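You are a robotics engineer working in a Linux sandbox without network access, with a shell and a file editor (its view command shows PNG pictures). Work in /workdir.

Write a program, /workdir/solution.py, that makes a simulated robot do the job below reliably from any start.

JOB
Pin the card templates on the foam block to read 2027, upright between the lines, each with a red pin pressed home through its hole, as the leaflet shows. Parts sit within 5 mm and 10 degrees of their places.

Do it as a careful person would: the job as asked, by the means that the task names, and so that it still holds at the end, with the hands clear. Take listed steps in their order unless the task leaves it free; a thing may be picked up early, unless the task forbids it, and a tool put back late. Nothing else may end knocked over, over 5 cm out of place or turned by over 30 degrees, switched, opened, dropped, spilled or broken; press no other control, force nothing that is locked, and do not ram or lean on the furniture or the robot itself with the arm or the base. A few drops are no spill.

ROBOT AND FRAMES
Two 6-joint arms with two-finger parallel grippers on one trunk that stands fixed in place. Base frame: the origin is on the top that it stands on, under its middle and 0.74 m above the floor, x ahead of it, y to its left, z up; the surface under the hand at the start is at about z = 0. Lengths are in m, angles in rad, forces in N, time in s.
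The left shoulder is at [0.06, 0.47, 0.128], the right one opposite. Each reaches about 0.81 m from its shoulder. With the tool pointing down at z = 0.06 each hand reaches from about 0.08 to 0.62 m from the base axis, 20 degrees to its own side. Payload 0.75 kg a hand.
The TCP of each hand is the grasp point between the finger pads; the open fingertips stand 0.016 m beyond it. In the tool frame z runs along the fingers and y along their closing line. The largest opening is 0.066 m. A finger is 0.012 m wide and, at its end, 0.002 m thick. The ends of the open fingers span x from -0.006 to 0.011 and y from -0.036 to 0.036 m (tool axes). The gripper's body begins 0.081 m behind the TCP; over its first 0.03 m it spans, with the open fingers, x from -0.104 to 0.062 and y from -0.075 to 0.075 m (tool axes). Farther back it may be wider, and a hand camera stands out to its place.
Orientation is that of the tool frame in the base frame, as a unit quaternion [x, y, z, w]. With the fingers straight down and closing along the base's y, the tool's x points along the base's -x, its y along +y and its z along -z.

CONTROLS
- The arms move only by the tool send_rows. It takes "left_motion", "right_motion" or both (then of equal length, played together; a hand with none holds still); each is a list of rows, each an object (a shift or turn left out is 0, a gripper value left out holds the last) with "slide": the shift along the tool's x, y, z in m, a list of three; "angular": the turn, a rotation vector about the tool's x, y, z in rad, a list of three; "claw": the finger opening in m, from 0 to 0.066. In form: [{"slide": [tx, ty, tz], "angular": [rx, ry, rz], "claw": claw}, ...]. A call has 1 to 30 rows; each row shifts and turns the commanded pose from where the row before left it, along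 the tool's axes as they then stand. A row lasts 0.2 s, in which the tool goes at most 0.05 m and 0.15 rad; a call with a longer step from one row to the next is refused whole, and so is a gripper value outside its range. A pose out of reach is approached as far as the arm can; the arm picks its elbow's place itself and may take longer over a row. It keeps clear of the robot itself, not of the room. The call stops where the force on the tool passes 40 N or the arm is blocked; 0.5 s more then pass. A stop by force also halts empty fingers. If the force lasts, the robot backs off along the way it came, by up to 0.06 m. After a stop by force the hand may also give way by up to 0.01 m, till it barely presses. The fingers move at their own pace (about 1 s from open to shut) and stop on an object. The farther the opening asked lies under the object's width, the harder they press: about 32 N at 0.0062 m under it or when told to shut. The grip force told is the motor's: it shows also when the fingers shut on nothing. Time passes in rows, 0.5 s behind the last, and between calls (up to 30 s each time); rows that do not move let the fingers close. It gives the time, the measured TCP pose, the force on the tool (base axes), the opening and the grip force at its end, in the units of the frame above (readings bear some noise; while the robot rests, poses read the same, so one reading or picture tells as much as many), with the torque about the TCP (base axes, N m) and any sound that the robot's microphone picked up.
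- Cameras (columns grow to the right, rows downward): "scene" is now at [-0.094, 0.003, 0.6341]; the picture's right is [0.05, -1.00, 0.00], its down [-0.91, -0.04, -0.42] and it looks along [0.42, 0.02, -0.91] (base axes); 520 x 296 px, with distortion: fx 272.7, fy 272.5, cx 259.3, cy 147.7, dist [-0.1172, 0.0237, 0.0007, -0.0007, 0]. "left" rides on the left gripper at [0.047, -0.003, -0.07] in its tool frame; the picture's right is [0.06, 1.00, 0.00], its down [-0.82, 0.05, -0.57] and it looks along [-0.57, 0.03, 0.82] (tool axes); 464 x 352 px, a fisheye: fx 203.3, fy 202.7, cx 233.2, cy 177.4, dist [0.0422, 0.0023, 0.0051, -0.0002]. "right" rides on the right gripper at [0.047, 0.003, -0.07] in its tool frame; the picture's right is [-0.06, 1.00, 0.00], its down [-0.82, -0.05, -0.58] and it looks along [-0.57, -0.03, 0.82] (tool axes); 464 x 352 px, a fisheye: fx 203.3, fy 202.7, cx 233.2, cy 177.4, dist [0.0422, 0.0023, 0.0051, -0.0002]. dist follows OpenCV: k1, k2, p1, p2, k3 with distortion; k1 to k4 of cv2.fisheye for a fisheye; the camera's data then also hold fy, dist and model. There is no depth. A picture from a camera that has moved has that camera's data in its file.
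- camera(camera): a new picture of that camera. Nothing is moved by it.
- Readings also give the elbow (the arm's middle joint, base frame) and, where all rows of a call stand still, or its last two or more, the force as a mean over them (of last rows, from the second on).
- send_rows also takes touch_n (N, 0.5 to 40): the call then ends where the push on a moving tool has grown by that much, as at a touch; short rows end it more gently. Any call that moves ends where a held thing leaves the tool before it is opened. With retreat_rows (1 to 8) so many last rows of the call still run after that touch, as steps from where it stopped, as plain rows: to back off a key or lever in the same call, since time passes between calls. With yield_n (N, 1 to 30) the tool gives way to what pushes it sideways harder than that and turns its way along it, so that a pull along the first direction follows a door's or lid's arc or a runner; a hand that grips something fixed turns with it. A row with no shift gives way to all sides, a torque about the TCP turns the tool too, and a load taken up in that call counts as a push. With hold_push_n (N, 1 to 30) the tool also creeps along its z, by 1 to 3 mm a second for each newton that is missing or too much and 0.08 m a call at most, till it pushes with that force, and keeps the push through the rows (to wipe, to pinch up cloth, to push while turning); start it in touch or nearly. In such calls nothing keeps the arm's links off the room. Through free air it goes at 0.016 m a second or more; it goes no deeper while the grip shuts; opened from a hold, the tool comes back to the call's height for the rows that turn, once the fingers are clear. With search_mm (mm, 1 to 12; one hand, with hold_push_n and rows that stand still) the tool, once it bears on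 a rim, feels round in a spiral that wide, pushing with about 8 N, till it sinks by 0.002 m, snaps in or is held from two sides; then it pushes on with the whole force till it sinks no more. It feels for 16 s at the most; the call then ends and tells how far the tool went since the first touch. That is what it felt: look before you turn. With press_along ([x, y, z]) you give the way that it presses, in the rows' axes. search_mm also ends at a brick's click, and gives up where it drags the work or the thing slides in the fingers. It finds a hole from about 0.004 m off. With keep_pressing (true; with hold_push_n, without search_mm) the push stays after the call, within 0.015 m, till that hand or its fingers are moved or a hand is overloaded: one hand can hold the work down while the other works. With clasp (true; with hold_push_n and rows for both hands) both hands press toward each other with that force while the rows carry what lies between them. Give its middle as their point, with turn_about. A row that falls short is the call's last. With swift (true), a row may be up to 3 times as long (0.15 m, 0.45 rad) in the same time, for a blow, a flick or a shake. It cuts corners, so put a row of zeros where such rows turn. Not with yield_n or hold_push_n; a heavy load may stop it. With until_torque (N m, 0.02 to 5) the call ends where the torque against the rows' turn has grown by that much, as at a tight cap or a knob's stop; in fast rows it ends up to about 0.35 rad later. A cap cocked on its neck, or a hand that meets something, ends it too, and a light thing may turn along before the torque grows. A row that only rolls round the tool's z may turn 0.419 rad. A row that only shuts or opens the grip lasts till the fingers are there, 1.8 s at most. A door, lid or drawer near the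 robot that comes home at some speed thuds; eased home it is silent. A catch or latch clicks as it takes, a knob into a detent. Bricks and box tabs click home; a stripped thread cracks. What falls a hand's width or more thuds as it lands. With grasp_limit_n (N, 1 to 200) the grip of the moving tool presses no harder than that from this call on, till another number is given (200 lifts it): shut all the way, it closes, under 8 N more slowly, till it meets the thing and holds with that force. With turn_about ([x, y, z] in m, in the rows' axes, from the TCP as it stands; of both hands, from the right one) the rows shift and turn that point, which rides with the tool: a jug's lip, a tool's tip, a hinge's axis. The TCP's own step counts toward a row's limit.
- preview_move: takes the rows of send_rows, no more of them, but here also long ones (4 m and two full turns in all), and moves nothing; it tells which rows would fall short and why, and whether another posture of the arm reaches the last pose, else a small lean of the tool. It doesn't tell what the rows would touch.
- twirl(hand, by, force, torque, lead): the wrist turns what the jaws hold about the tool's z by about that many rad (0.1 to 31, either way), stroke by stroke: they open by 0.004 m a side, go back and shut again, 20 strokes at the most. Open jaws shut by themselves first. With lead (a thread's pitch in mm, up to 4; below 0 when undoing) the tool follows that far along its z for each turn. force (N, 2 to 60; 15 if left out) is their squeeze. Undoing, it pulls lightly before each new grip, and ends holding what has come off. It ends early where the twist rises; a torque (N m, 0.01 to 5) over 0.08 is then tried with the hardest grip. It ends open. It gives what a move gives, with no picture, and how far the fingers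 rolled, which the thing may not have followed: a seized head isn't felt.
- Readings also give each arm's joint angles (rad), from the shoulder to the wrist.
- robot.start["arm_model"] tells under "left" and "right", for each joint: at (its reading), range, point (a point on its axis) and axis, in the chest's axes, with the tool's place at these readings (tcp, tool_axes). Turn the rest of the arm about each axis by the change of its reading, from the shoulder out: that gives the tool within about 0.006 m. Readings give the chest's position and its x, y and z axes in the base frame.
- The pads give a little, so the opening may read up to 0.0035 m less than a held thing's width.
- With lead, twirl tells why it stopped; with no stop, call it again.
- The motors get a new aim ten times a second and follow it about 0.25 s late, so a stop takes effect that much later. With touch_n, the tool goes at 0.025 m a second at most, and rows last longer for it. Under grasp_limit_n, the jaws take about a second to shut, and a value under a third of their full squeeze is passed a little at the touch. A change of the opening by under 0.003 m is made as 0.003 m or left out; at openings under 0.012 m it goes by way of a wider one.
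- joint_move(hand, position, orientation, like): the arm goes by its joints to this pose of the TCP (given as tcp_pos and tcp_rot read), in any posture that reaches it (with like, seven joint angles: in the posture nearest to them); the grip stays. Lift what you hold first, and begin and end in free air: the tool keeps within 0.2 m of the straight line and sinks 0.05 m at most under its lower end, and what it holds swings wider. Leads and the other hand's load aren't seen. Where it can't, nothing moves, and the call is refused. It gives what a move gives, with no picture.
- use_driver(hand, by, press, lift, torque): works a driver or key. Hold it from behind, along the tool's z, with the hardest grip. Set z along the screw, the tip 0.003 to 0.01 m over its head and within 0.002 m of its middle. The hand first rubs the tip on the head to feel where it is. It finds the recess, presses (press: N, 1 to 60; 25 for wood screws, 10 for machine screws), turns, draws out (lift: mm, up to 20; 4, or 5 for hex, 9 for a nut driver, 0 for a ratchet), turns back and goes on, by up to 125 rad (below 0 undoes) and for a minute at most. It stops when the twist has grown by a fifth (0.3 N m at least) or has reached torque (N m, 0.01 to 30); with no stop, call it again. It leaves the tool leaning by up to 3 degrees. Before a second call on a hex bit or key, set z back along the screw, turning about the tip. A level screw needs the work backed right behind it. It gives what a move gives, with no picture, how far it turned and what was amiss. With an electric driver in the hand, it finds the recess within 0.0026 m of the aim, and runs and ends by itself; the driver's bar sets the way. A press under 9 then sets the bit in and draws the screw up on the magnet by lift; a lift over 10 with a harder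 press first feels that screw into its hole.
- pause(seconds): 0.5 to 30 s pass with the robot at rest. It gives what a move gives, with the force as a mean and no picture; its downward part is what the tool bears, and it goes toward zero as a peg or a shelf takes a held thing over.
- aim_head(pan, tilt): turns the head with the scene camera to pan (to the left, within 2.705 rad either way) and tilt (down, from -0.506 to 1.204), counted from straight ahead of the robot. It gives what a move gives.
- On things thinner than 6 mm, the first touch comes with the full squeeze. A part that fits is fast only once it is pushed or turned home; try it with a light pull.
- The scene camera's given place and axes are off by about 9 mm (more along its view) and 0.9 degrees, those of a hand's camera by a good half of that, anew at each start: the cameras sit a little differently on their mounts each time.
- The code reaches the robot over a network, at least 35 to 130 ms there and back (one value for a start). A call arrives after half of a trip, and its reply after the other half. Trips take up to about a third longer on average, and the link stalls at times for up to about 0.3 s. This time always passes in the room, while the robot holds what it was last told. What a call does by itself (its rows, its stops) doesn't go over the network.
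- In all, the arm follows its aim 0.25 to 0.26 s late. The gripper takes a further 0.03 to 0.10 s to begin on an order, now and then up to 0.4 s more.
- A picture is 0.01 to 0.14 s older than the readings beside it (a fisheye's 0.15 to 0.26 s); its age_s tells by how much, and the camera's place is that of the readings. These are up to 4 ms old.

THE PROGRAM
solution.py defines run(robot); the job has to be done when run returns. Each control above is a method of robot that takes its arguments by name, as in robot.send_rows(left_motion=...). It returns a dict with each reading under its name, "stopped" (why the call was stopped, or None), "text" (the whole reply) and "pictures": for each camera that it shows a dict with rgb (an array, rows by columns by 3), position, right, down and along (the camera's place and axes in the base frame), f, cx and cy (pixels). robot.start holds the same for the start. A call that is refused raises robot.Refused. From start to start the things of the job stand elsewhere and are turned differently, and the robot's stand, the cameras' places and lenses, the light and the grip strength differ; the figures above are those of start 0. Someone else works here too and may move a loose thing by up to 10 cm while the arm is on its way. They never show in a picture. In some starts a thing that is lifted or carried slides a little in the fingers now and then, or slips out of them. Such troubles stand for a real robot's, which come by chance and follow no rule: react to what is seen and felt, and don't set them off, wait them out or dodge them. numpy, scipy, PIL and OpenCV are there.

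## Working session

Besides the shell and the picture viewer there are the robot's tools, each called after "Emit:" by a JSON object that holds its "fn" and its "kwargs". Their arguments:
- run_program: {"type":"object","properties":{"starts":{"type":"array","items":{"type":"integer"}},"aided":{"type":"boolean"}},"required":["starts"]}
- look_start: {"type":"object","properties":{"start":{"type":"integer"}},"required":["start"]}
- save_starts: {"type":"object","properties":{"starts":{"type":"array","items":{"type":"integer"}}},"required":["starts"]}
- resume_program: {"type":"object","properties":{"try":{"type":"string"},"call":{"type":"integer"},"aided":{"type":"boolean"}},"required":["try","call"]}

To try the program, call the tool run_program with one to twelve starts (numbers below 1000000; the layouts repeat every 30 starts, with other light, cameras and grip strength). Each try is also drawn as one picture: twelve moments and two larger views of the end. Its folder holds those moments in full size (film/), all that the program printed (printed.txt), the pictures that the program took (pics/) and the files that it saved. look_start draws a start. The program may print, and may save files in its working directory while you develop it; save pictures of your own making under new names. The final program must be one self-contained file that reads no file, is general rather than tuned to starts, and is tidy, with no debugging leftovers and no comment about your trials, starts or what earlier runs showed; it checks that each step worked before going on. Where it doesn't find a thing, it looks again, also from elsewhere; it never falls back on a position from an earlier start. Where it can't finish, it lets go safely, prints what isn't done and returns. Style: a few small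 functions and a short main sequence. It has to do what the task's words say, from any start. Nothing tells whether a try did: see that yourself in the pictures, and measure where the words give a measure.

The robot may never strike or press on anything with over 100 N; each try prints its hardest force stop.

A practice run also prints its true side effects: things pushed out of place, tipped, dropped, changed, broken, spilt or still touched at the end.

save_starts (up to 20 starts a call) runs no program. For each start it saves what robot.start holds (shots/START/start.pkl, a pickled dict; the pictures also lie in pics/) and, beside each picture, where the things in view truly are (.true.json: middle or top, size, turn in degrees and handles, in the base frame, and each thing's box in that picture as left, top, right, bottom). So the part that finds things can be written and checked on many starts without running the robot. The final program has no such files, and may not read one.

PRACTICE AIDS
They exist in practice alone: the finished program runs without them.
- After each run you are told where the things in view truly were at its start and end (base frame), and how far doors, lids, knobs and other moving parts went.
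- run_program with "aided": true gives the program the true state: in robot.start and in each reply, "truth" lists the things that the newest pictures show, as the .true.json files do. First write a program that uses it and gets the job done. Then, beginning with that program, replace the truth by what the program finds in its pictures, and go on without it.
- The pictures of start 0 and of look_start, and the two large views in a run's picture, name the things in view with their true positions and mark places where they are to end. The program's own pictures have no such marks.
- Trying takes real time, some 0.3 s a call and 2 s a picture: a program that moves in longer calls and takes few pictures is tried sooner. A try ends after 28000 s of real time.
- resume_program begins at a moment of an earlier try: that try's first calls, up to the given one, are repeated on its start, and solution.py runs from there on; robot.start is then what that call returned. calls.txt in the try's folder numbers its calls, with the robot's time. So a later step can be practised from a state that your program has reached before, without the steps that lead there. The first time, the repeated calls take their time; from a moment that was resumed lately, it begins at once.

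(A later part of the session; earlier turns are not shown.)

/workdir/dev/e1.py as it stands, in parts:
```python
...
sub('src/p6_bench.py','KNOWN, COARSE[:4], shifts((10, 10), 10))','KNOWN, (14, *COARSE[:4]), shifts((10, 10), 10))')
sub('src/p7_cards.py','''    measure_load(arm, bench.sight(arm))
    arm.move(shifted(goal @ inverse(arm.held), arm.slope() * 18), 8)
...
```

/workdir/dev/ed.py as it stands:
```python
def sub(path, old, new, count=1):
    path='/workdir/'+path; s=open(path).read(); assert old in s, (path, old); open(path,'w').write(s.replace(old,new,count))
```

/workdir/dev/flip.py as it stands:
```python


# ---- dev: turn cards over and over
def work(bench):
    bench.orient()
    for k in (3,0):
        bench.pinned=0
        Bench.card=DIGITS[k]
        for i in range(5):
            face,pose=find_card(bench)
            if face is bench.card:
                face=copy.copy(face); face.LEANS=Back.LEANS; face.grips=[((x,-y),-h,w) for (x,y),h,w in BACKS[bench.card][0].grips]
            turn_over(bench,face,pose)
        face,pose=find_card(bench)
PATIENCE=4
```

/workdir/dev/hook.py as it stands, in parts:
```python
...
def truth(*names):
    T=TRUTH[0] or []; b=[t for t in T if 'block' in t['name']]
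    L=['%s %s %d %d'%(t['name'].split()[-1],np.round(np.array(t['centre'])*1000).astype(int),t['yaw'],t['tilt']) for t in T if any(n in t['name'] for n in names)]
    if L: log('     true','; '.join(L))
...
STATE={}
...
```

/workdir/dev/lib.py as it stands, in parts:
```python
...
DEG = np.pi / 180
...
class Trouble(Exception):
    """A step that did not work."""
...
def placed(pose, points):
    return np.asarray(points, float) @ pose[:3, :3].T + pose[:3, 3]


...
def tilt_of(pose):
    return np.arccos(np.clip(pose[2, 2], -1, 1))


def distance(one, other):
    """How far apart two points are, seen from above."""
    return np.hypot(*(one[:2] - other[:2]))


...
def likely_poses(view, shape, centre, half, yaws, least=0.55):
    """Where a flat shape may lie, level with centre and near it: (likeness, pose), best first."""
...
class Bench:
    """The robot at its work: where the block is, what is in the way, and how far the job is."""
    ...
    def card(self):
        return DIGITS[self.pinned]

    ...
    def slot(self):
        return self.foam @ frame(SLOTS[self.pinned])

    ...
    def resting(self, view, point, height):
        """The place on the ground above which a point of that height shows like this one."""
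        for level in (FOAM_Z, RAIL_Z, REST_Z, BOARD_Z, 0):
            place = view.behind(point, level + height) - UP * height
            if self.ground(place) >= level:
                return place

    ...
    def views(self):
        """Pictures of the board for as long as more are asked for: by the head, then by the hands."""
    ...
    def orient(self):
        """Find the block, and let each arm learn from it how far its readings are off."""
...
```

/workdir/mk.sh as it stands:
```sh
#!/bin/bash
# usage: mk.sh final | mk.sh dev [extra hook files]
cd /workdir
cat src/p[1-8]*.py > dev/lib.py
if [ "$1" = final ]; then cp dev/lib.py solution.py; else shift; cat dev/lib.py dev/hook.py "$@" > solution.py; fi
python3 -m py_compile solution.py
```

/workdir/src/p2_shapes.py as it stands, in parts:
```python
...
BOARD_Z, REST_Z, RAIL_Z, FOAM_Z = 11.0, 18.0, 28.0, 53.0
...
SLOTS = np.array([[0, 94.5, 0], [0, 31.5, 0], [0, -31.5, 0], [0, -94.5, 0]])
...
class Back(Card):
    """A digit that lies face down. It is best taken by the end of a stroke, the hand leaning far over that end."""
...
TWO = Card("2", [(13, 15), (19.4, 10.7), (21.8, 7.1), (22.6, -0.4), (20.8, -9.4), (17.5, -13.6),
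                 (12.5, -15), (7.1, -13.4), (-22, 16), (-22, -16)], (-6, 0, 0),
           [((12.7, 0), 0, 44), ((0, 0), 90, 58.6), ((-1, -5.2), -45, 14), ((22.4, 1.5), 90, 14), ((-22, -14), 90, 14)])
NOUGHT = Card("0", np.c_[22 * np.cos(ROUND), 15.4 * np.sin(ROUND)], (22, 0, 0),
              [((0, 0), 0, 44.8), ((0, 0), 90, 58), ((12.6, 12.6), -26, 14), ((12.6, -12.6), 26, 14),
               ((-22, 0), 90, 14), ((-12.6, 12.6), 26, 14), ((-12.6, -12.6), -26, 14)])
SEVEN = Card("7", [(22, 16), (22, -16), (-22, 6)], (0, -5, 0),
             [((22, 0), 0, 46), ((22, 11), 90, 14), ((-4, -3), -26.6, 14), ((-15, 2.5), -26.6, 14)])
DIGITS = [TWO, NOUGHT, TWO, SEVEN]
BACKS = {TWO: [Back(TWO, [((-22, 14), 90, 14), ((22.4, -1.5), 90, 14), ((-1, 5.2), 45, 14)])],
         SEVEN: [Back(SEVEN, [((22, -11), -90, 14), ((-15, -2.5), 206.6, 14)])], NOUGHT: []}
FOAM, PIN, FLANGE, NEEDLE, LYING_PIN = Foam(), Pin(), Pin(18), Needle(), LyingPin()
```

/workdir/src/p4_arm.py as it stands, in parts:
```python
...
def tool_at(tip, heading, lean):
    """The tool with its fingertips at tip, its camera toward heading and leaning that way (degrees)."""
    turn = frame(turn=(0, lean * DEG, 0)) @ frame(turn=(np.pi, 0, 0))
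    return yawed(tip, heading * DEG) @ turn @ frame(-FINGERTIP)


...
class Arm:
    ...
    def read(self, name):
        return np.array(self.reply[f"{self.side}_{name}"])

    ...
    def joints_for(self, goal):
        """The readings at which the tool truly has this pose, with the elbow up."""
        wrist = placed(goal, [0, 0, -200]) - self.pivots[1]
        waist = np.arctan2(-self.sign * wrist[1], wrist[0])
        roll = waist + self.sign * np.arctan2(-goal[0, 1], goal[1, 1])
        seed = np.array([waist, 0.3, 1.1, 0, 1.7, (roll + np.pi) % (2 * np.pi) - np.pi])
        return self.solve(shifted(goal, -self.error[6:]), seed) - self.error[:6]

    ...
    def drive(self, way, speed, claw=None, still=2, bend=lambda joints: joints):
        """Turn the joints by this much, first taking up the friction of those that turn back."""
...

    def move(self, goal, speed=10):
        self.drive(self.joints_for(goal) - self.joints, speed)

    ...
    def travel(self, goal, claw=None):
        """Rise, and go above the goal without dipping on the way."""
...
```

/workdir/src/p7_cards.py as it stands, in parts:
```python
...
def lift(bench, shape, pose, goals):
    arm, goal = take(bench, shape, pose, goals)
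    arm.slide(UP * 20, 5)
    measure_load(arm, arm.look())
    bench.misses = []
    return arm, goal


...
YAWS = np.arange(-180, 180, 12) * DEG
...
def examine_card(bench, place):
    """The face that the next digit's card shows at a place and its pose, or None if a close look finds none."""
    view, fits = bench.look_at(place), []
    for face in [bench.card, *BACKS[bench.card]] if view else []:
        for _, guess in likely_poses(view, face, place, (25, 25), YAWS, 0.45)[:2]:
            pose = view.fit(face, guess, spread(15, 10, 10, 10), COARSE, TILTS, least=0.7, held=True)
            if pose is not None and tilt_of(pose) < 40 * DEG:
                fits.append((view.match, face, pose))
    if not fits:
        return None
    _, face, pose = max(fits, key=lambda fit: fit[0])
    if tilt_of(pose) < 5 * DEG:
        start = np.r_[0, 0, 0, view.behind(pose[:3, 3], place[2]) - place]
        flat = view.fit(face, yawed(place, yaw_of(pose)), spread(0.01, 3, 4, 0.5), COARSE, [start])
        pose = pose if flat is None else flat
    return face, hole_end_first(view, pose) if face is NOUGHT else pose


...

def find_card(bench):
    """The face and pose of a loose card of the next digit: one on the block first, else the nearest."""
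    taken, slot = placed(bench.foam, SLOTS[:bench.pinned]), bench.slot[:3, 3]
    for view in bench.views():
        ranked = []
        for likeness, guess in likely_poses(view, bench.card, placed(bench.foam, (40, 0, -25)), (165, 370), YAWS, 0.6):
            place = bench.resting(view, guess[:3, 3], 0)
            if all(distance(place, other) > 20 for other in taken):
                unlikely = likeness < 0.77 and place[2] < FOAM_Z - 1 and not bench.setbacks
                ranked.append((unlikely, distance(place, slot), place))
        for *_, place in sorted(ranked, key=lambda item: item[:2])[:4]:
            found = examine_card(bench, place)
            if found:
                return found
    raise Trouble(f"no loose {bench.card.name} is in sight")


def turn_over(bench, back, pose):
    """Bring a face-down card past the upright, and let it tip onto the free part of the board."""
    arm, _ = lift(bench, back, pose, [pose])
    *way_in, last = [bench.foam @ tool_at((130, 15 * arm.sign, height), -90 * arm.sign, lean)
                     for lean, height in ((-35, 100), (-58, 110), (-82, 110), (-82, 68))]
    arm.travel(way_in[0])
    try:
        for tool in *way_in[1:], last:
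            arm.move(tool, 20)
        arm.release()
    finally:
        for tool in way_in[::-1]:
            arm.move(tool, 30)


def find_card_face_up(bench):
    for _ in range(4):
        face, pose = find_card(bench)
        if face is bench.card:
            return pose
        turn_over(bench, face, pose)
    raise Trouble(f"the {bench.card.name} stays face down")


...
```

Emit:
{"fn": "run_program", "kwargs": {"starts": [1,2], "aided": true}}

```text
start 1: the program ran to its end; ended at 723 s after 412 calls; force stops 0; side effects: none; picture: runs/040_start1/film.png
truly, at the start (base frame, m): punched card two middle [0.245, 0.182, 0.019], turned -90.0 degrees; punched card nought middle [0.141, 0.182, 0.019], turned -90.0 degrees; punched card two middle [0.141, 0.258, 0.019], turned -90.0 degrees; punched card seven middle [0.245, 0.258, 0.019], turned -90.0 degrees; red push pin middle [0.153, -0.186, 0.029], turned -90.0 degrees; red push pin middle [0.153, -0.214, 0.029], turned -90.0 degrees; red push pin middle [0.153, -0.242, 0.029], turned -90.0 degrees; red push pin middle [0.153, -0.27, 0.029], turned -90.0 degrees; template leaflet middle [0.465, 0.002, 0.133], turned -93.0 degrees; template work board middle [0.193, 0.0, 0.014], turned -90.0 degrees; ruled foam block middle [0.131, 0.0, 0.032], turned -90.0 degrees
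truly, at the end (base frame, m): punched card two middle [0.245, 0.181, 0.019], turned -90.0 degrees; punched card nought middle [0.141, 0.182, 0.019], turned -91.0 degrees; punched card two middle [0.138, 0.181, 0.021], turned 135.0 degrees; punched card seven middle [0.278, 0.006, 0.023], turned -118.0 degrees; red push pin middle [0.153, -0.186, 0.029], turned -90.0 degrees; red push pin middle [0.153, -0.214, 0.029], turned -90.0 degrees; red push pin middle [0.153, -0.242, 0.029], turned -90.0 degrees; red push pin middle [0.153, -0.27, 0.029], turned -90.0 degrees; template work board middle [0.193, 0.0, 0.014], turned -90.0 degrees; ruled foam block middle [0.131, -0.001, 0.032], turned -90.0 degrees; template leaflet middle [0.465, 0.002, 0.133], turned -93.0 degrees
Setback with 0 digits pinned: no hand can get to the overturned 7.
Setback with 0 digits pinned: stopped in row 23 (left hand): the held thing left the tool; the commanded pose is now the measured one.
Setback with 0 digits pinned: no loose 7 is in sight.
Setback with 0 digits pinned: no loose 7 is in sight.
Not done: the digits 2, 0, 2, 7 are not pinned.

start 2: the program ran to its end; ended at 591 s after 324 calls; force stops 0; side effects: none; picture: runs/040_start2/film.png
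truly, at the start (base frame, m): punched card two middle [0.345, 0.082, 0.019], turned -90.0 degrees; punched card nought middle [0.241, 0.082, 0.019], turned -90.0 degrees; punched card two middle [0.241, 0.158, 0.019], turned -90.0 degrees; punched card seven middle [0.345, 0.158, 0.019], turned -90.0 degrees; red push pin middle [0.253, -0.286, 0.029], turned -90.0 degrees; red push pin middle [0.253, -0.314, 0.029], turned -90.0 degrees; red push pin middle [0.253, -0.342, 0.029], turned -90.0 degrees; red push pin middle [0.253, -0.37, 0.029], turned -90.0 degrees; ruled foam block middle [0.231, -0.1, 0.032], turned -90.0 degrees; template work board middle [0.293, -0.1, 0.014], turned -90.0 degrees; template leaflet middle [0.553, -0.076, 0.133], turned -93.0 degrees
truly, at the end (base frame, m): punched card two middle [0.345, 0.08, 0.019], turned -89.0 degrees; punched card nought middle [0.241, 0.082, 0.019], turned -90.0 degrees; punched card two middle [0.26, 0.077, 0.021], turned 124.0 degrees; punched card seven middle [0.338, -0.136, 0.012], turned 28.0 degrees; red push pin middle [0.253, -0.286, 0.029], turned -90.0 degrees; red push pin middle [0.253, -0.314, 0.029], turned -90.0 degrees; red push pin middle [0.253, -0.342, 0.029], turned -90.0 degrees; red push pin middle [0.253, -0.37, 0.029], turned -90.0 degrees; ruled foam block middle [0.231, -0.101, 0.032], turned -90.0 degrees; template work board middle [0.293, -0.1, 0.014], turned -90.0 degrees; template leaflet middle [0.553, -0.076, 0.133], turned -93.0 degrees
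Setback with 0 digits pinned: the 7 is not seen where it should be.
Setback with 0 digits pinned: the 7 is not seen where it should be.
Setback with 0 digits pinned: the 7 is not seen where it should be.
Setback with 0 digits pinned: stopped in row 25 (left hand): the held thing left the tool; the commanded pose is now the measured one.
Not done: the digits 2, 0, 2, 7 are not pinned.
```

```bash
cd /workdir; for s in 1 2; do echo == $s; grep -v "^    v" runs/040_start$s/log.txt | cut -c1-170; done
```

```text
== 1
  found card 7 (112.5 255.5 -35.1 | -0.0 -0.0 0.1)
  TURN OVER
  pick left 7 w 14 h90 l34 call 23
  miss [0.8 0.6 0.1] F [ 0.  -0.4  4. ]
  grip 13.4 8.5
  inhand shift (0.4 -1.9 0.8 | -8.3 -0.6 -1.4) 13.4
  turned, call 49
  found card overturned 7 (144.2 30.5 -42.0 | -0.0 -0.0 162.9)
  TURN OVER
  pick left overturned 7 w 14 h-107 l34 call 68
  miss [-0.  -0.6  2.9] F [  2.7 -10.6   3.4]
  grip 13.4 7.9
  #94 heard: thud
  turned, call 94
  found card overturned 7 (14.1 148.9 -36.9 | 38.3 -0.9 -16.1)
  TURN OVER
!! Setback with 0 digits pinned: no hand can get to the overturned 7.
   at ['work:1506', 'g:1454', 'turn_over:1064', 'lift:999', 'take:993', 'choose:844']
  found card 7 (14.9 251.6 -24.7 | -15.9 10.3 164.2)
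     true two [245 181  19] -90 0; nought [141 182  19] -90 0; two [141 258  19] -90 0; seven [278   6  23] -118 90; block [131   0  32] -90 0
  TURN OVER
  pick left 7 w 14 h-40 l36 call 181
  miss [-0.  -0.4  0.4] F [-1.1  1.8  5.3]
  grip 13.4 9.2
  inhand shift (-2.2 0.3 -1.3 | -0.6 -2.4 2.1) 13.4
  #199 stopped in row 23 (left hand): the held thing left the tool; the commanded pose is now the measured one
!! Setback with 0 digits pinned: stopped in row 23 (left hand): the held thing left the tool; the commanded pose is now the measured one.
   at ['work:1506', 'g:1454', 'turn_over:1067', 'travel:668', 'drive:646', 'send:1444', 'send:637']
!! Setback with 0 digits pinned: no loose 7 is in sight.
   at ['work:1503', 'g:1454', 'find_card:1059']
!! Setback with 0 digits pinned: no loose 7 is in sight.
   at ['work:1503', 'g:1454', 'find_card:1059']
!! Not done: the digits 2, 0, 2, 7 are not pinned.
END cpu 74 views 111 t 723
== 2
  found card 7 (114.2 254.5 -35.0 | -0.0 0.0 0.1)
  TURN OVER
  pick left 7 w 14 h90 l33 call 23
  miss [0.1 0.2 0.8] F [ 0.6 -0.9  2.5]
  grip 13.4 9.2
  inhand shift (-0.0 -0.0 0.2 | -2.6 1.1 0.1) 13.4
  turned, call 49
  found card 7 (119.9 172.3 -17.9 | -17.1 10.3 164.2)
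  TURN OVER
  pick left 7 w 14 h-105 l38 call 68
!! Setback with 0 digits pinned: the 7 is not seen where it should be.
   at ['work:1506', 'g:1454', 'turn_over:1064', 'lift:999', 'take:994', 'g:1454', 'pick:952', 'expect:466']
  found card 7 (117.0 172.6 -25.2 | -14.2 11.8 167.4)
     true two [345  80  19] -89 0; nought [241  82  19] -90 0; two [241 158  19] -90 0; seven [391 -71  12] -103 180; block [ 231 -100   32] -90 0
  TURN OVER
  pick left 7 w 14 h77 l22 call 138
!! Setback with 0 digits pinned: the 7 is not seen where it should be.
   at ['work:1506', 'g:1454', 'turn_over:1064', 'lift:999', 'take:994', 'g:1454', 'pick:952', 'expect:466']
  found card 7 (122.8 174.4 -18.3 | -16.9 11.1 165.4)
     true two [345  80  19] -89 0; nought [241  82  19] -90 0; two [241 158  19] -90 0; seven [391 -71  12] -103 180; block [ 231 -100   32] -90 0
  TURN OVER
  pick left 7 w 14 h140 l41 call 169
!! Setback with 0 digits pinned: the 7 is not seen where it should be.
   at ['work:1506', 'g:1454', 'turn_over:1064', 'lift:999', 'take:994', 'g:1454', 'pick:952', 'expect:466']
  found card overturned 7 (147.0 37.6 -42.0 | 0.0 -0.0 167.8)
     true two [345  80  19] -89 0; nought [241  82  19] -90 0; two [241 158  19] -90 0; seven [391 -71  12] -103 180; block [ 231 -100   32] -90 0
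  TURN OVER
  pick right overturned 7 w 14 h-102 l34 call 203
  miss [0.8 2.3 3.1] F [-2.5 -1.2  8.1]
  grip 13.3 9.0
  #228 heard: thud
  turned, call 228
  found card 7 (10.7 250.7 -25.7 | -14.5 12.3 166.2)
     true two [345  80  19] -89 0; nought [241  82  19] -90 0; two [241 158  19] -90 0; seven [ 338 -136   12] 28 0; block [ 231 -100   32] -90 0
  TURN OVER
  pick left 7 w 14 h-38 l33 call 304
  miss [-0.6  0.3  1. ] F [-2.8  3.3  4.7]
  grip 13.4 8.6
  inhand shift (-1.4 0.3 -0.5 | 0.3 -3.7 2.8) 13.3
  #321 stopped in row 25 (left hand): the held thing left the tool; the commanded pose is now the measured one
!! Setback with 0 digits pinned: stopped in row 25 (left hand): the held thing left the tool; the commanded pose is now the measured one.
   at ['work:1506', 'g:1454', 'turn_over:1067', 'travel:668', 'drive:646', 'send:1444', 'send:637']
!! Not done: the digits 2, 0, 2, 7 are not pinned.
END cpu 50 views 88 t 591
```

View /workdir/runs/040_start1/film.png

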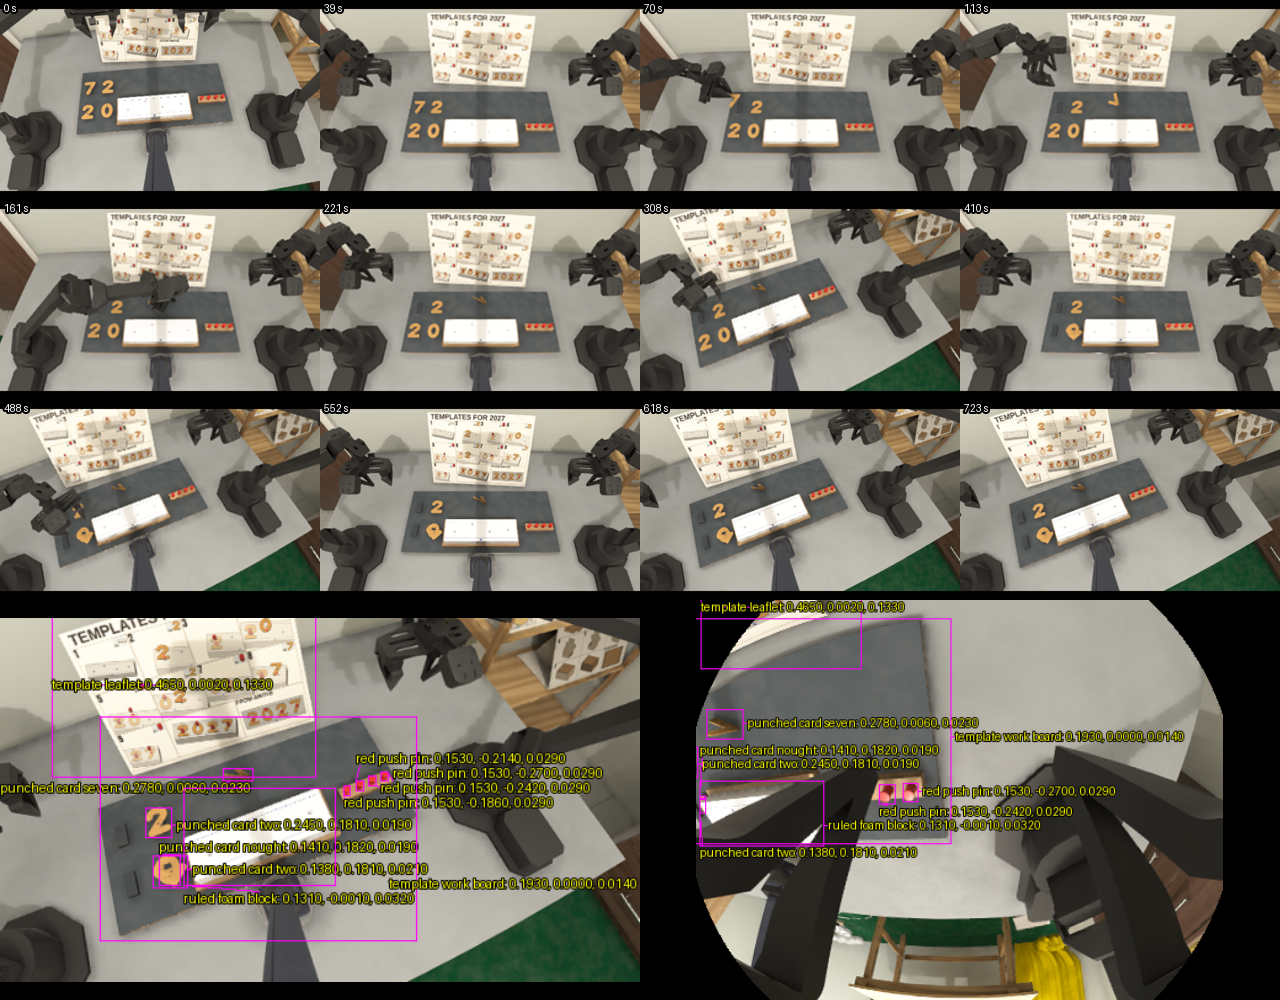

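```bash
cd /workdir && for d in runs/040_start1 runs/040_start2 runs/038_start128 runs/039_start128; do echo == $d; grep -B6 "found card" $d/log.txt | grep -E "found card| [lr] (2|7|0|overturned)" | grep -v NONE | cut -c1-100; done | head -120; echo; for d in runs/02[78]_* runs/03[1789]_*; do grep -B1 "found card" $d/log.txt | grep -o "m=[0-9.]*"; done | sort | uniq -c
```

```text
== runs/040_start1
    v10 l 7 m=1.00 (238.2 251.9 13.9 | -0.9 0.9 0.6) cam [0. 0. 0.] [0. 0. 0.]
    v10 l 7 m=1.00 (236.7 251.8 17.9 | -0.0 -0.0 0.2) cam [ 0.4 -0.8 -0.4] [-3.3 -1.4  5. ]
  found card 7 (112.5 255.5 -35.1 | -0.0 -0.0 0.1)
    v20 l overturned 7 m=1.00 (277.5 17.4 10.8 | 0.0 -0.3 163.5) cam [0. 0. 0.] [0. 0. 0.]
    v20 l overturned 7 m=1.00 (268.7 26.9 11.0 | -0.0 -0.0 163.0) cam [ 0.9  0.4 -0.7] [-7.6  6.6 -0
  found card overturned 7 (144.2 30.5 -42.0 | -0.0 -0.0 162.9)
    v27 l overturned 7 m=0.78 (138.4 145.1 16.1 | 38.3 -0.9 -16.0) cam [0. 0. 0.] [0. 0. 0.]
  found card overturned 7 (14.1 148.9 -36.9 | 38.3 -0.9 -16.1)
    v49 l 7 m=0.78 (139.3 248.0 28.3 | -15.9 10.3 164.3) cam [0. 0. 0.] [0. 0. 0.]
  found card 7 (14.9 251.6 -24.7 | -15.9 10.3 164.2)
== runs/040_start2
    v10 l 7 m=1.00 (344.4 138.8 14.0 | -0.1 1.9 0.7) cam [0. 0. 0.] [0. 0. 0.]
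    v10 l 7 m=1.00 (343.9 138.2 18.0 | 0.0 0.0 0.1) cam [-0.  -1.5 -0.6] [-4.  -1.2  5.4]
  found card 7 (114.2 254.5 -35.0 | -0.0 0.0 0.1)
    v20 l 7 m=0.71 (349.6 55.9 35.1 | -17.1 10.3 164.2) cam [0. 0. 0.] [0. 0. 0.]
  found card 7 (119.9 172.3 -17.9 | -17.1 10.3 164.2)
    v39 l 7 m=0.74 (346.9 56.3 27.8 | -14.2 11.8 167.5) cam [0. 0. 0.] [0. 0. 0.]
  found card 7 (117.0 172.6 -25.2 | -14.2 11.8 167.4)
    v48 l 7 m=0.70 (353.5 58.1 34.7 | -16.9 11.1 165.3) cam [0. 0. 0.] [0. 0. 0.]
  found card 7 (122.8 174.4 -18.3 | -16.9 11.1 165.4)
    v57 r overturned 7 m=1.00 (388.7 -86.6 8.9 | -0.1 -0.2 166.9) cam [0. 0. 0.] [0. 0. 0.]
    v57 r overturned 7 m=1.00 (377.2 -78.8 11.0 | -0.0 -0.0 167.7) cam [0.1 0.2 0.8] [-10.8   8.3   
  found card overturned 7 (147.0 37.6 -42.0 | 0.0 -0.0 167.8)
    v82 l 7 m=0.78 (241.5 134.6 27.3 | -14.5 12.3 166.1) cam [0. 0. 0.] [0. 0. 0.]
  found card 7 (10.7 250.7 -25.7 | -14.5 12.3 166.2)
== runs/038_start128
    v10 l 2 m=1.00 (242.0 135.6 13.7 | -0.4 2.0 -0.2) cam [0. 0. 0.] [0. 0. 0.]
    v10 l 2 m=1.00 (245.3 136.8 18.0 | -0.0 0.0 -0.4) cam [ 0.3 -1.8 -0.2] [-0.7  0.4  6. ]
  found card (114.9 181.7 -35.0 | -0.0 0.0 0.1)
    v37 l 0 m=1.00 (137.7 138.3 17.2 | -0.8 0.3 -180.0) cam [0. 0. 0.] [0. 0. 0.]
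    v37 l 0 m=1.00 (138.5 138.0 18.0 | -0.0 0.0 179.7) cam [-0.2  0.   0.2] [0.9 0.2 1. ]
  found card (8.2 182.0 -35.0 | 0.0 -0.0 0.2)
    v73 l 2 m=0.99 (142.4 212.0 18.8 | -0.1 -0.5 -0.7) cam [0. 0. 0.] [0. 0. 0.]
    v73 l 2 m=0.99 (140.9 212.8 18.0 | 0.0 -0.0 -0.7) cam [0.2 0.4 0.1] [-0.7  0.6 -0.9]
  found card (10.0 256.9 -35.0 | -0.0 -0.0 -0.2)
    v83 l 2 m=1.00 (118.4 229.3 13.8 | 7.3 -9.8 -132.2) cam [0. 0. 0.] [0. 0. 0.]
  found card (-12.9 272.9 -39.2 | 7.3 -9.8 -131.8)
    v92 l 2 m=1.00 (117.5 225.7 14.2 | 7.0 -8.5 -135.7) cam [0. 0. 0.] [0. 0. 0.]
  found card (-13.7 269.4 -38.8 | 7.0 -8.5 -135.3)
    v101 l 2 m=1.00 (113.0 223.6 15.0 | 8.9 -10.9 -132.5) cam [0. 0. 0.] [0. 0. 0.]
  found card (-18.1 267.3 -38.0 | 8.9 -10.9 -132.1)
    v110 l 2 m=0.99 (107.9 222.0 14.8 | 14.4 -0.7 -124.7) cam [0. 0. 0.] [0. 0. 0.]
  found card (-23.3 265.6 -38.2 | 14.4 -0.7 -124.3)
    v119 l 2 m=1.00 (107.4 220.8 15.4 | 14.2 -0.6 -125.4) cam [0. 0. 0.] [0. 0. 0.]
  found card (-23.7 264.5 -37.6 | 14.2 -0.6 -125.0)
    v124 l 2 m=0.90 (107.1 221.3 36.3 | 13.4 -1.4 -126.2) cam [0. 0. 0.] [0. 0. 0.]
    v126 l 2 m=1.00 (245.3 134.8 16.7 | -0.2 -0.5 -90.2) cam [0. 0. 0.] [0. 0. 0.]
    v126 l 2 m=1.00 (246.2 137.5 18.0 | 0.0 -0.0 -89.9) cam [ 0.4 -0.2  0.3] [0.5 2.1 1.6]
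  found card (115.7 182.1 -35.0 | 0.0 -0.0 -89.5)
    v135 l 2 m=1.00 (244.0 137.7 14.9 | -0.4 -0.4 -91.6) cam [0. 0. 0.] [0. 0. 0.]
    v135 l 2 m=1.00 (246.1 138.7 17.9 | 0.0 -0.0 -91.4) cam [ 0.2 -0.5  0.2] [0.8 0.6 3.5]
  found card (115.4 183.4 -35.1 | 0.0 -0.0 -91.0)
    v144 l 2 m=1.00 (246.4 137.7 16.0 | 0.1 -0.5 -95.1) cam [0. 0. 0.] [0. 0. 0.]
    v144 l 2 m=1.00 (247.8 138.4 17.9 | 0.0 -0.0 -94.9) cam [ 0.3 -0.1  0.3] [1.  0.3 2.1]
  found card (117.2 183.1 -35.1 | 0.0 -0.0 -94.5)
== runs/039_start128
    v10 l 2 m=1.00 (242.4 135.6 13.8 | -0.7 2.1 -0.0) cam [0. 0. 0.] [0. 0. 0.]
    v10 l 2 m=1.00 (245.4 137.2 18.0 | -0.0 0.0 -0.3) cam [ 0.4 -1.8 -0.2] [-1.   0.4  5.8]
  found card (115.0 182.0 -35.0 | -0.0 0.0 0.2)
    v37 l 0 m=1.00 (139.8 139.0 17.3 | -0.7 0.4 179.8) cam [0. 0. 0.] [0. 0. 0.]
    v37 l 0 m=1.00 (140.1 138.4 18.0 | -0.0 0.0 179.5) cam [-0.2  0.1  0.1] [ 0.4 -0.   0.9]
  found card (9.7 182.5 -35.0 | -0.0 -0.0 -0.1)
    v64 l 2 m=1.00 (143.3 213.1 18.9 | -0.2 -0.3 -0.6) cam [0. 0. 0.] [0. 0. 0.]
    v64 l 2 m=1.00 (142.0 214.4 18.0 | 0.0 -0.0 -0.7) cam [ 0.2  0.2 -0. ] [-0.7  0.8 -1. ]
  found card (11.1 258.4 -35.0 | -0.0 -0.0 -0.2)
    v74 l 2 m=1.00 (185.5 138.7 12.6 | -2.2 9.5 -14.6) cam [0. 0. 0.] [0. 0. 0.]
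  found card (56.0 183.3 -40.4 | -2.2 9.5 -14.2)
    v101 l 7 m=1.00 (239.6 205.3 18.5 | -0.7 -0.2 -0.7) cam [0. 0. 0.] [0. 0. 0.]
    v101 l 7 m=1.00 (242.5 210.7 18.0 | -0.0 -0.0 -0.2) cam [0.6 0.2 0.5] [ 2.9  4.6 -0.4]
  found card (112.5 255.8 -35.0 | -0.0 0.0 0.2)
    v106 l 7 m=0.94 (241.8 212.0 38.6 | 1.4 0.3 -0.6) cam [0. 0. 0.] [0. 0. 0.]
    v108 l 7 m=1.00 (244.3 140.8 17.7 | -0.3 1.0 -89.7) cam [0. 0. 0.] [0. 0. 0.]
    v108 l 7 m=1.00 (244.9 139.9 18.0 | 0.0 0.0 -89.8) cam [-0.4 -0.1 -0.2] [ 0.6 -0.3  0.5]
  found card (115.4 184.9 -35.0 | -0.0 0.0 -89.4)

      1 m=0.70
      1 m=0.81
      1 m=0.89
      1 m=0.91
     22 m=0.99
    260 m=1.00
```

```bash
cd /workdir && for d in runs/02[78]_* runs/03[1789]_*; do grep -B1 "found card" $d/log.txt | grep -A1 "m=0.[78]\|m=0.91" | sed "s|^|$d|" | cut -c1-120; done; python3 - <<'E'
import sys; sys.path.insert(0,'dev')
from ed import sub
sub('src/p7_cards.py','''    for face in [bench.card, *BACKS[bench.card]] if view else []:''','''    for face in FACES[bench.card] if view else []:''')
sub('src/p7_cards.py','''            if pose is not None and tilt_of(pose) < 40 * DEG:
''','''            if pose is not None and tilt_of(pose) < (45 if view.match > 0.85 else 5) * DEG:
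''')
sub('src/p2_shapes.py','''BACKS = {TWO: [Back(TWO, [((-22, 14), 90, 14), ((22.4, -1.5), 90, 14), ((-1, 5.2), 45, 14)])],
         SEVEN: [Back(SEVEN, [((22, -11), -90, 14), ((-15, -2.5), 206.6, 14)])], NOUGHT: []}''',
'''FACES = {TWO: [TWO, Back(TWO, [((-22, 14), 90, 14), ((22.4, -1.5), 90, 14), ((-1, 5.2), 45, 14)])],
         SEVEN: [SEVEN, Back(SEVEN, [((22, -11), -90, 14), ((-15, -2.5), 206.6, 14)])], NOUGHT: [NOUGHT]}''')
s=open('src/p7_cards.py').read()
a=s.index('def find_card(bench)'); b=s.index('def turn_over')
s=s[:a]+'''def likely_places(bench, view):
    """Where a card of the next digit may lie: those on the block first, then the nearest; faint likenesses last."""
    ranked = []
    for face in FACES[bench.card]:
        for likeness, guess in likely_poses(view, face, placed(bench.foam, (40, 0, -25)), (165, 370), YAWS, 0.6):
            place = bench.resting(view, guess[:3, 3], 0)
            ranked.append((likeness < 0.77 and place[2] < FOAM_Z - 1, distance(place, bench.slot[:3, 3]), place))
    return [place for *_, place in sorted(ranked, key=lambda item: item[:2])]


def find_card(bench):
    """The face and pose of a loose card of the next digit."""
    ruled_out = list(placed(bench.foam, SLOTS[:bench.pinned]))
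    for view in bench.views():
        places = (place for place in likely_places(bench, view)
                  if all(distance(place, other) > 20 for other in ruled_out))
        for place in islice(places, 5):
            found = examine_card(bench, place)
            if found:
                return found
            ruled_out.append(place)
    raise Trouble(f"no loose {bench.card.name} is in sight")


'''+s[b:]
open('src/p7_cards.py','w').write(s)
open('dev/flip.py','w').write('''

# ---- dev: turn cards over and over
def work(bench):
    bench.orient()
    Bench.card=DIGITS[3 if int(bench.robot.start['right_tcp_pos'][0]*1e4)%2 else 0]
    while STATE.setdefault('n',0)<8:
        face,pose=find_card(bench); truth('two' if bench.card is TWO else 'seven')
        STATE['n']+=1
        if face is bench.card:
            face=copy.copy(face); face.LEANS=Back.LEANS; face.grips=[((x,-y),-h,w) for (x,y),h,w in FACES[bench.card][1].grips]
        turn_over(bench,face,pose)
PATIENCE=3
''')
E
./mk.sh dev dev/flip.py
```

```text
runs/027_start31    v91 r 7 m=0.81 (155.6 -113.9 5.1 | 56.4 27.0 25.0) cam [0. 0. 0.] [0. 0. 0.]
runs/027_start31  found card (24.7 -130.8 -47.9 | 56.4 27.0 25.3)
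runs/027_start32    v129 r 7 m=0.91 (237.9 -184.9 52.5 | -0.0 0.0 4.5) cam [-0.  -0.1  0. ] [-0.2  0.1  0.3]
runs/027_start32  found card (0.0 -94.4 -0.5 | -0.0 0.0 3.8)
runs/037_start1058    v269 r 7 m=0.70 (170.6 -187.2 19.7 | -39.7 -2.9 17.8) cam [0. 0. 0.] [0. 0. 0.]
runs/037_start1058  found card (27.5 -133.6 -33.3 | -39.7 -2.9 17.8)
runs/039_start133    v136 r 7 m=0.89 (126.4 -111.6 52.4 | -0.0 0.0 0.2) cam [-0.1 -0.2  0. ] [-0.2  0.2  0.5]
runs/039_start133  found card (0.7 -93.8 -0.6 | 0.0 0.0 0.1)
```

Emit:
{"fn": "run_program", "kwargs": {"starts": [1,2,3,25], "aided": true}}

```text
start 1: the program ran to its end; ended at 655 s after 291 calls; force stops 0; side effects: none; picture: runs/041_start1/film.png
truly, at the start (base frame, m): punched card two middle [0.245, 0.182, 0.019], turned -90.0 degrees; punched card nought middle [0.141, 0.182, 0.019], turned -90.0 degrees; punched card two middle [0.141, 0.258, 0.019], turned -90.0 degrees; punched card seven middle [0.245, 0.258, 0.019], turned -90.0 degrees; red push pin middle [0.153, -0.186, 0.029], turned -90.0 degrees; red push pin middle [0.153, -0.214, 0.029], turned -90.0 degrees; red push pin middle [0.153, -0.242, 0.029], turned -90.0 degrees; red push pin middle [0.153, -0.27, 0.029], turned -90.0 degrees; template leaflet middle [0.465, 0.002, 0.133], turned -93.0 degrees; template work board middle [0.193, 0.0, 0.014], turned -90.0 degrees; ruled foam block middle [0.131, 0.0, 0.032], turned -90.0 degrees
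truly, at the end (base frame, m): punched card two middle [0.26, -0.022, 0.012], turned 163.0 degrees; punched card nought middle [0.141, 0.182, 0.019], turned -90.0 degrees; punched card two middle [0.141, 0.258, 0.019], turned -90.0 degrees; punched card seven middle [0.245, 0.258, 0.019], turned -90.0 degrees; red push pin middle [0.153, -0.186, 0.029], turned -90.0 degrees; red push pin middle [0.153, -0.214, 0.029], turned -90.0 degrees; red push pin middle [0.153, -0.242, 0.029], turned -90.0 degrees; red push pin middle [0.153, -0.27, 0.029], turned -90.0 degrees; template work board middle [0.193, 0.0, 0.014], turned -90.0 degrees; ruled foam block middle [0.131, 0.0, 0.032], turned -90.0 degrees; template leaflet middle [0.465, 0.002, 0.133], turned -93.0 degrees
Setback with 0 digits pinned: stopped in row 7 (left hand): the held thing left the tool; the commanded pose is now the measured one.
Setback with 0 digits pinned: stopped in row 4 (left hand): the held thing left the tool; the commanded pose is now the measured one.
All four digits are pinned upright.

start 2: the program ran to its end; ended at 779 s after 403 calls; force stops 0; side effects: none; picture: runs/041_start2/film.png
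truly, at the start (base frame, m): punched card two middle [0.345, 0.082, 0.019], turned -90.0 degrees; punched card nought middle [0.241, 0.082, 0.019], turned -90.0 degrees; punched card two middle [0.241, 0.158, 0.019], turned -90.0 degrees; punched card seven middle [0.345, 0.158, 0.019], turned -90.0 degrees; red push pin middle [0.253, -0.286, 0.029], turned -90.0 degrees; red push pin middle [0.253, -0.314, 0.029], turned -90.0 degrees; red push pin middle [0.253, -0.342, 0.029], turned -90.0 degrees; red push pin middle [0.253, -0.37, 0.029], turned -90.0 degrees; ruled foam block middle [0.231, -0.1, 0.032], turned -90.0 degrees; template work board middle [0.293, -0.1, 0.014], turned -90.0 degrees; template leaflet middle [0.553, -0.076, 0.133], turned -93.0 degrees
truly, at the end (base frame, m): punched card two middle [0.345, 0.081, 0.019], turned -90.0 degrees; punched card nought middle [0.241, 0.082, 0.019], turned -90.0 degrees; punched card two middle [0.241, 0.158, 0.019], turned -90.0 degrees; punched card seven middle [0.339, -0.126, 0.023], turned -22.0 degrees; red push pin middle [0.253, -0.286, 0.029], turned -90.0 degrees; red push pin middle [0.253, -0.314, 0.029], turned -90.0 degrees; red push pin middle [0.253, -0.342, 0.029], turned -90.0 degrees; red push pin middle [0.253, -0.37, 0.029], turned -90.0 degrees; ruled foam block middle [0.231, -0.1, 0.032], turned -90.0 degrees; template work board middle [0.293, -0.1, 0.014], turned -90.0 degrees; template leaflet middle [0.553, -0.076, 0.133], turned -93.0 degrees
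Setback with 0 digits pinned: no loose 7 is in sight.
Setback with 0 digits pinned: no loose 7 is in sight.
Setback with 0 digits pinned: no loose 7 is in sight.
Not done: the digits 2, 0, 2, 7 are not pinned.

start 3: the program ran to its end; ended at 652 s after 282 calls; force stops 0; side effects: none; picture: runs/041_start3/film.png
truly, at the start (base frame, m): punched card two middle [0.245, 0.182, 0.019], turned -90.0 degrees; punched card nought middle [0.141, 0.182, 0.019], turned -90.0 degrees; punched card two middle [0.141, 0.258, 0.019], turned -90.0 degrees; punched card seven middle [0.245, 0.258, 0.019], turned -90.0 degrees; red push pin middle [0.153, -0.186, 0.029], turned -90.0 degrees; red push pin middle [0.153, -0.214, 0.029], turned -90.0 degrees; red push pin middle [0.153, -0.242, 0.029], turned -90.0 degrees; red push pin middle [0.153, -0.27, 0.029], turned -90.0 degrees; template leaflet middle [0.456, -0.03, 0.133], turned -94.0 degrees; template work board middle [0.193, 0.0, 0.014], turned -90.0 degrees; ruled foam block middle [0.131, 0.0, 0.032], turned -90.0 degrees
truly, at the end (base frame, m): punched card two middle [0.245, 0.18, 0.019], turned -89.0 degrees; punched card nought middle [0.141, 0.182, 0.019], turned -90.0 degrees; punched card two middle [0.141, 0.258, 0.019], turned -90.0 degrees; punched card seven middle [0.242, 0.003, 0.023], turned -101.0 degrees; red push pin middle [0.153, -0.186, 0.029], turned -90.0 degrees; red push pin middle [0.153, -0.214, 0.029], turned -90.0 degrees; red push pin middle [0.153, -0.242, 0.029], turned -90.0 degrees; red push pin middle [0.153, -0.27, 0.029], turned -90.0 degrees; ruled foam block middle [0.131, 0.0, 0.032], turned -90.0 degrees; template work board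 middle [0.193, 0.0, 0.014], turned -90.0 degrees; template leaflet middle [0.456, -0.03, 0.133], turned -94.0 degrees
All four digits are pinned upright.

start 25: the program ran to its end; ended at 611 s after 278 calls; force stops 0; side effects: none; picture: runs/041_start25/film.png
truly, at the start (base frame, m): punched card two middle [0.345, 0.232, 0.019], turned -90.0 degrees; punched card nought middle [0.241, 0.232, 0.019], turned -90.0 degrees; punched card two middle [0.241, 0.308, 0.019], turned -90.0 degrees; punched card seven middle [0.345, 0.308, 0.019], turned -90.0 degrees; red push pin middle [0.253, -0.136, 0.029], turned -90.0 degrees; red push pin middle [0.253, -0.164, 0.029], turned -90.0 degrees; red push pin middle [0.253, -0.192, 0.029], turned -90.0 degrees; red push pin middle [0.253, -0.22, 0.029], turned -90.0 degrees; ruled foam block middle [0.231, 0.05, 0.032], turned -90.0 degrees; template work board middle [0.293, 0.05, 0.014], turned -90.0 degrees; template leaflet middle [0.557, 0.099, 0.133], turned -87.0 degrees
truly, at the end (base frame, m): punched card two middle [0.345, 0.229, 0.019], turned -89.0 degrees; punched card nought middle [0.241, 0.232, 0.019], turned -90.0 degrees; punched card two middle [0.241, 0.308, 0.019], turned -90.0 degrees; punched card seven middle [0.379, 0.086, 0.012], turned -174.0 degrees; red push pin middle [0.253, -0.136, 0.029], turned -90.0 degrees; red push pin middle [0.253, -0.164, 0.029], turned -90.0 degrees; red push pin middle [0.253, -0.192, 0.029], turned -90.0 degrees; red push pin middle [0.253, -0.22, 0.029], turned -90.0 degrees; ruled foam block middle [0.231, 0.05, 0.032], turned -90.0 degrees; template work board middle [0.293, 0.05, 0.014], turned -90.0 degrees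; template leaflet middle [0.557, 0.099, 0.133], turned -87.0 degrees
All four digits are pinned upright.
```

```bash
cd /workdir; for s in 1 2 3 25; do echo == $s; grep -v "^    v" runs/041_start$s/log.txt | grep -E "found card|pick|Setback|inhand" | cut -c1-75 | paste -sd' ' | sed 's/  found card/\n/g; s/  */ /g'; done
```

```text
== 1

 2 (113.8 180.8 -35.0 | -0.0 0.0 -0.2) pick left 2 w 14 h-90 l33 call 23 
 overturned 2 (147.0 32.7 -42.0 | 0.0 0.0 5.0) pick left overturned 2 w 14 h94 l33 call 56 inhand shift (-1.0 -0.3 0.1 | -1.1 -0.1 -3.2) 13.4 !! Setback with 0 digits pinned: stopped in row 7 (left hand): the held thi 
 2 (82.2 43.9 -42.1 | 0.0 -0.0 -142.2) pick left 2 w 14 h-52 l33 call 96 inhand shift (-0.6 1.9 -0.5 | -1.2 0.8 1.0) 13.4 
 2 (109.0 -0.6 -42.0 | -0.0 -0.0 126.7) pick left 2 w 14 h36 l33 call 129 inhand shift (0.2 -2.0 -0.5 | 1.6 0.1 9.1) 12.8 
 2 (94.5 -34.4 -42.0 | 0.0 0.0 -57.6) pick left 2 w 14 h32 l33 call 162 
 2 (114.3 3.2 -42.0 | -0.0 -0.0 130.8) pick left 2 w 14 h40 l26 call 195 inhand shift (-0.2 0.8 -0.1 | 1.5 0.0 8.5) 12.5 
 overturned 2 (98.7 35.1 -42.0 | -0.0 -0.0 159.7) pick left overturned 2 w 14 h-110 l20 call 228 !! Setback with 0 digits pinned: stopped in row 4 (left hand): the held thi 
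 overturned 2 (93.6 54.0 -42.0 | -0.0 -0.0 148.8) pick left overturned 2 w 14 h58 l33 call 263
== 2

 7 (113.7 255.5 -35.0 | -0.0 0.0 0.0) pick left 7 w 14 h89 l33 call 22 
 overturned 7 (157.7 25.3 -42.0 | -0.0 -0.0 164.3) pick right overturned 7 w 14 h-105 l34 call 57 inhand shift (-1.0 1.4 -0.4 | -1.0 -0.3 -0.7) 13.4 
 7 (112.9 -13.6 -42.0 | 0.0 -0.0 144.4) pick right 7 w 14 h117 l33 call 90 inhand shift (-0.3 -1.6 0.3 | -0.2 -0.1 -0.3) 13.4 !! Setback with 0 digits pinned: no loose 7 is in sight. !! Setback with 0 digits pinned: no loose 7 is in sight. !! Setback with 0 digits pinned: no loose 7 is in sight.
== 3

 7 (114.7 255.9 -35.0 | -0.0 0.0 -0.3) pick left 7 w 14 h90 l34 call 23 inhand shift (0.5 -0.1 0.1 | -2.4 0.7 0.7) 13.7 
 overturned 7 (163.1 28.6 -42.0 | -0.0 0.0 163.3) pick left overturned 7 w 14 h-105 l34 call 56 
 7 (163.5 3.5 -42.0 | 0.0 -0.0 1.2) pick left 7 w 14 h155 l33 call 89 
 overturned 7 (115.1 34.3 -42.0 | 0.0 0.0 -100.2) pick left overturned 7 w 14 h107 l33 call 123 
 7 (149.6 34.0 -42.0 | 0.0 -0.0 -83.5) pick left 7 w 14 h-172 l27 call 155 
 overturned 7 (99.6 -12.8 -42.0 | 0.0 0.0 -77.1) pick left overturned 7 w 14 h13 l33 call 188 
 overturned 7 (130.5 -11.9 -42.0 | -0.0 -0.0 -111.4) pick left overturned 7 w 14 h96 l33 call 221 inhand shift (0.4 0.7 0.1 | -0.9 -2.9 1.1) 13.7 
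 7 (142.5 32.6 -42.0 | 0.0 -0.0 -79.9) pick left 7 w 14 h-168 l27 call 254
== 25

 7 (115.4 255.0 -35.1 | -0.0 0.0 -0.0) pick left 7 w 14 h90 l34 call 23 
 overturned 7 (157.1 24.9 -42.0 | -0.0 -0.0 163.5) pick left overturned 7 w 14 h-106 l34 call 56 
 overturned 7 (146.3 -0.5 -42.0 | 0.0 0.0 -83.9) pick left overturned 7 w 14 h-173 l34 call 89 inhand shift (1.0 0.0 0.2 | 2.6 1.7 0.0) 13.5 
 7 (105.3 24.3 -42.0 | 0.0 0.0 17.1) pick left 7 w 14 h107 l33 call 122 inhand shift (1.0 1.5 0.3 | -1.8 1.1 1.0) 13.5 
 overturned 7 (158.1 24.7 -42.0 | 0.0 0.0 161.9) pick left overturned 7 w 14 h-107 l34 call 154 
 7 (139.1 -16.4 -42.0 | -0.0 0.0 -109.8) pick left 7 w 14 h160 l33 call 187 
 7 (119.5 18.3 -42.0 | -0.0 0.0 -51.1) pick left 7 w 14 h102 l34 call 219 
 overturned 7 (109.9 35.5 -42.0 | -0.0 -0.0 -102.2) pick left overturned 7 w 14 h104 l34 call 251
```

```bash
cd /workdir && python3 - <<'E'
import sys; sys.path.insert(0,'dev')
from ed import sub
s=open('src/p7_cards.py').read()
a=s.index('def turn_over'); b=s.index('def find_card_face_up')
s=s[:a]+'''def turn_over(bench, back, pose):
    """Bring a face-down card past the upright, and draw the hand from under it so that it tips onto the board."""
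    def post(lean, aside, height):
        return bench.foam @ tool_at((130, aside * arm.sign, height), -90 * arm.sign, lean)
    arm, _ = lift(bench, back, pose, [pose])
    way_in = [post(-35, 20, 100), post(-58, 0, 110), post(-82, 0, 110)]
    arm.travel(way_in[0])
    try:
        for tool in *way_in[1:], post(-82, -40, 68):
            arm.move(tool, 20)
        arm.load = None
        arm.move(post(-82, 60, 85), 45, claw=40)
    finally:
        for tool in way_in[::-1]:
            arm.move(tool, 30)


'''+s[b:]
open('src/p7_cards.py','w').write(s)
sub('src/p4_arm.py','''    def move(self, goal, speed=10):
        self.drive(self.joints_for(goal) - self.joints, speed)''','''    def move(self, goal, speed=10, claw=None):
        self.drive(self.joints_for(goal) - self.joints, speed, claw)''')
E
./mk.sh dev dev/flip.py
```

```text
(no output)
```

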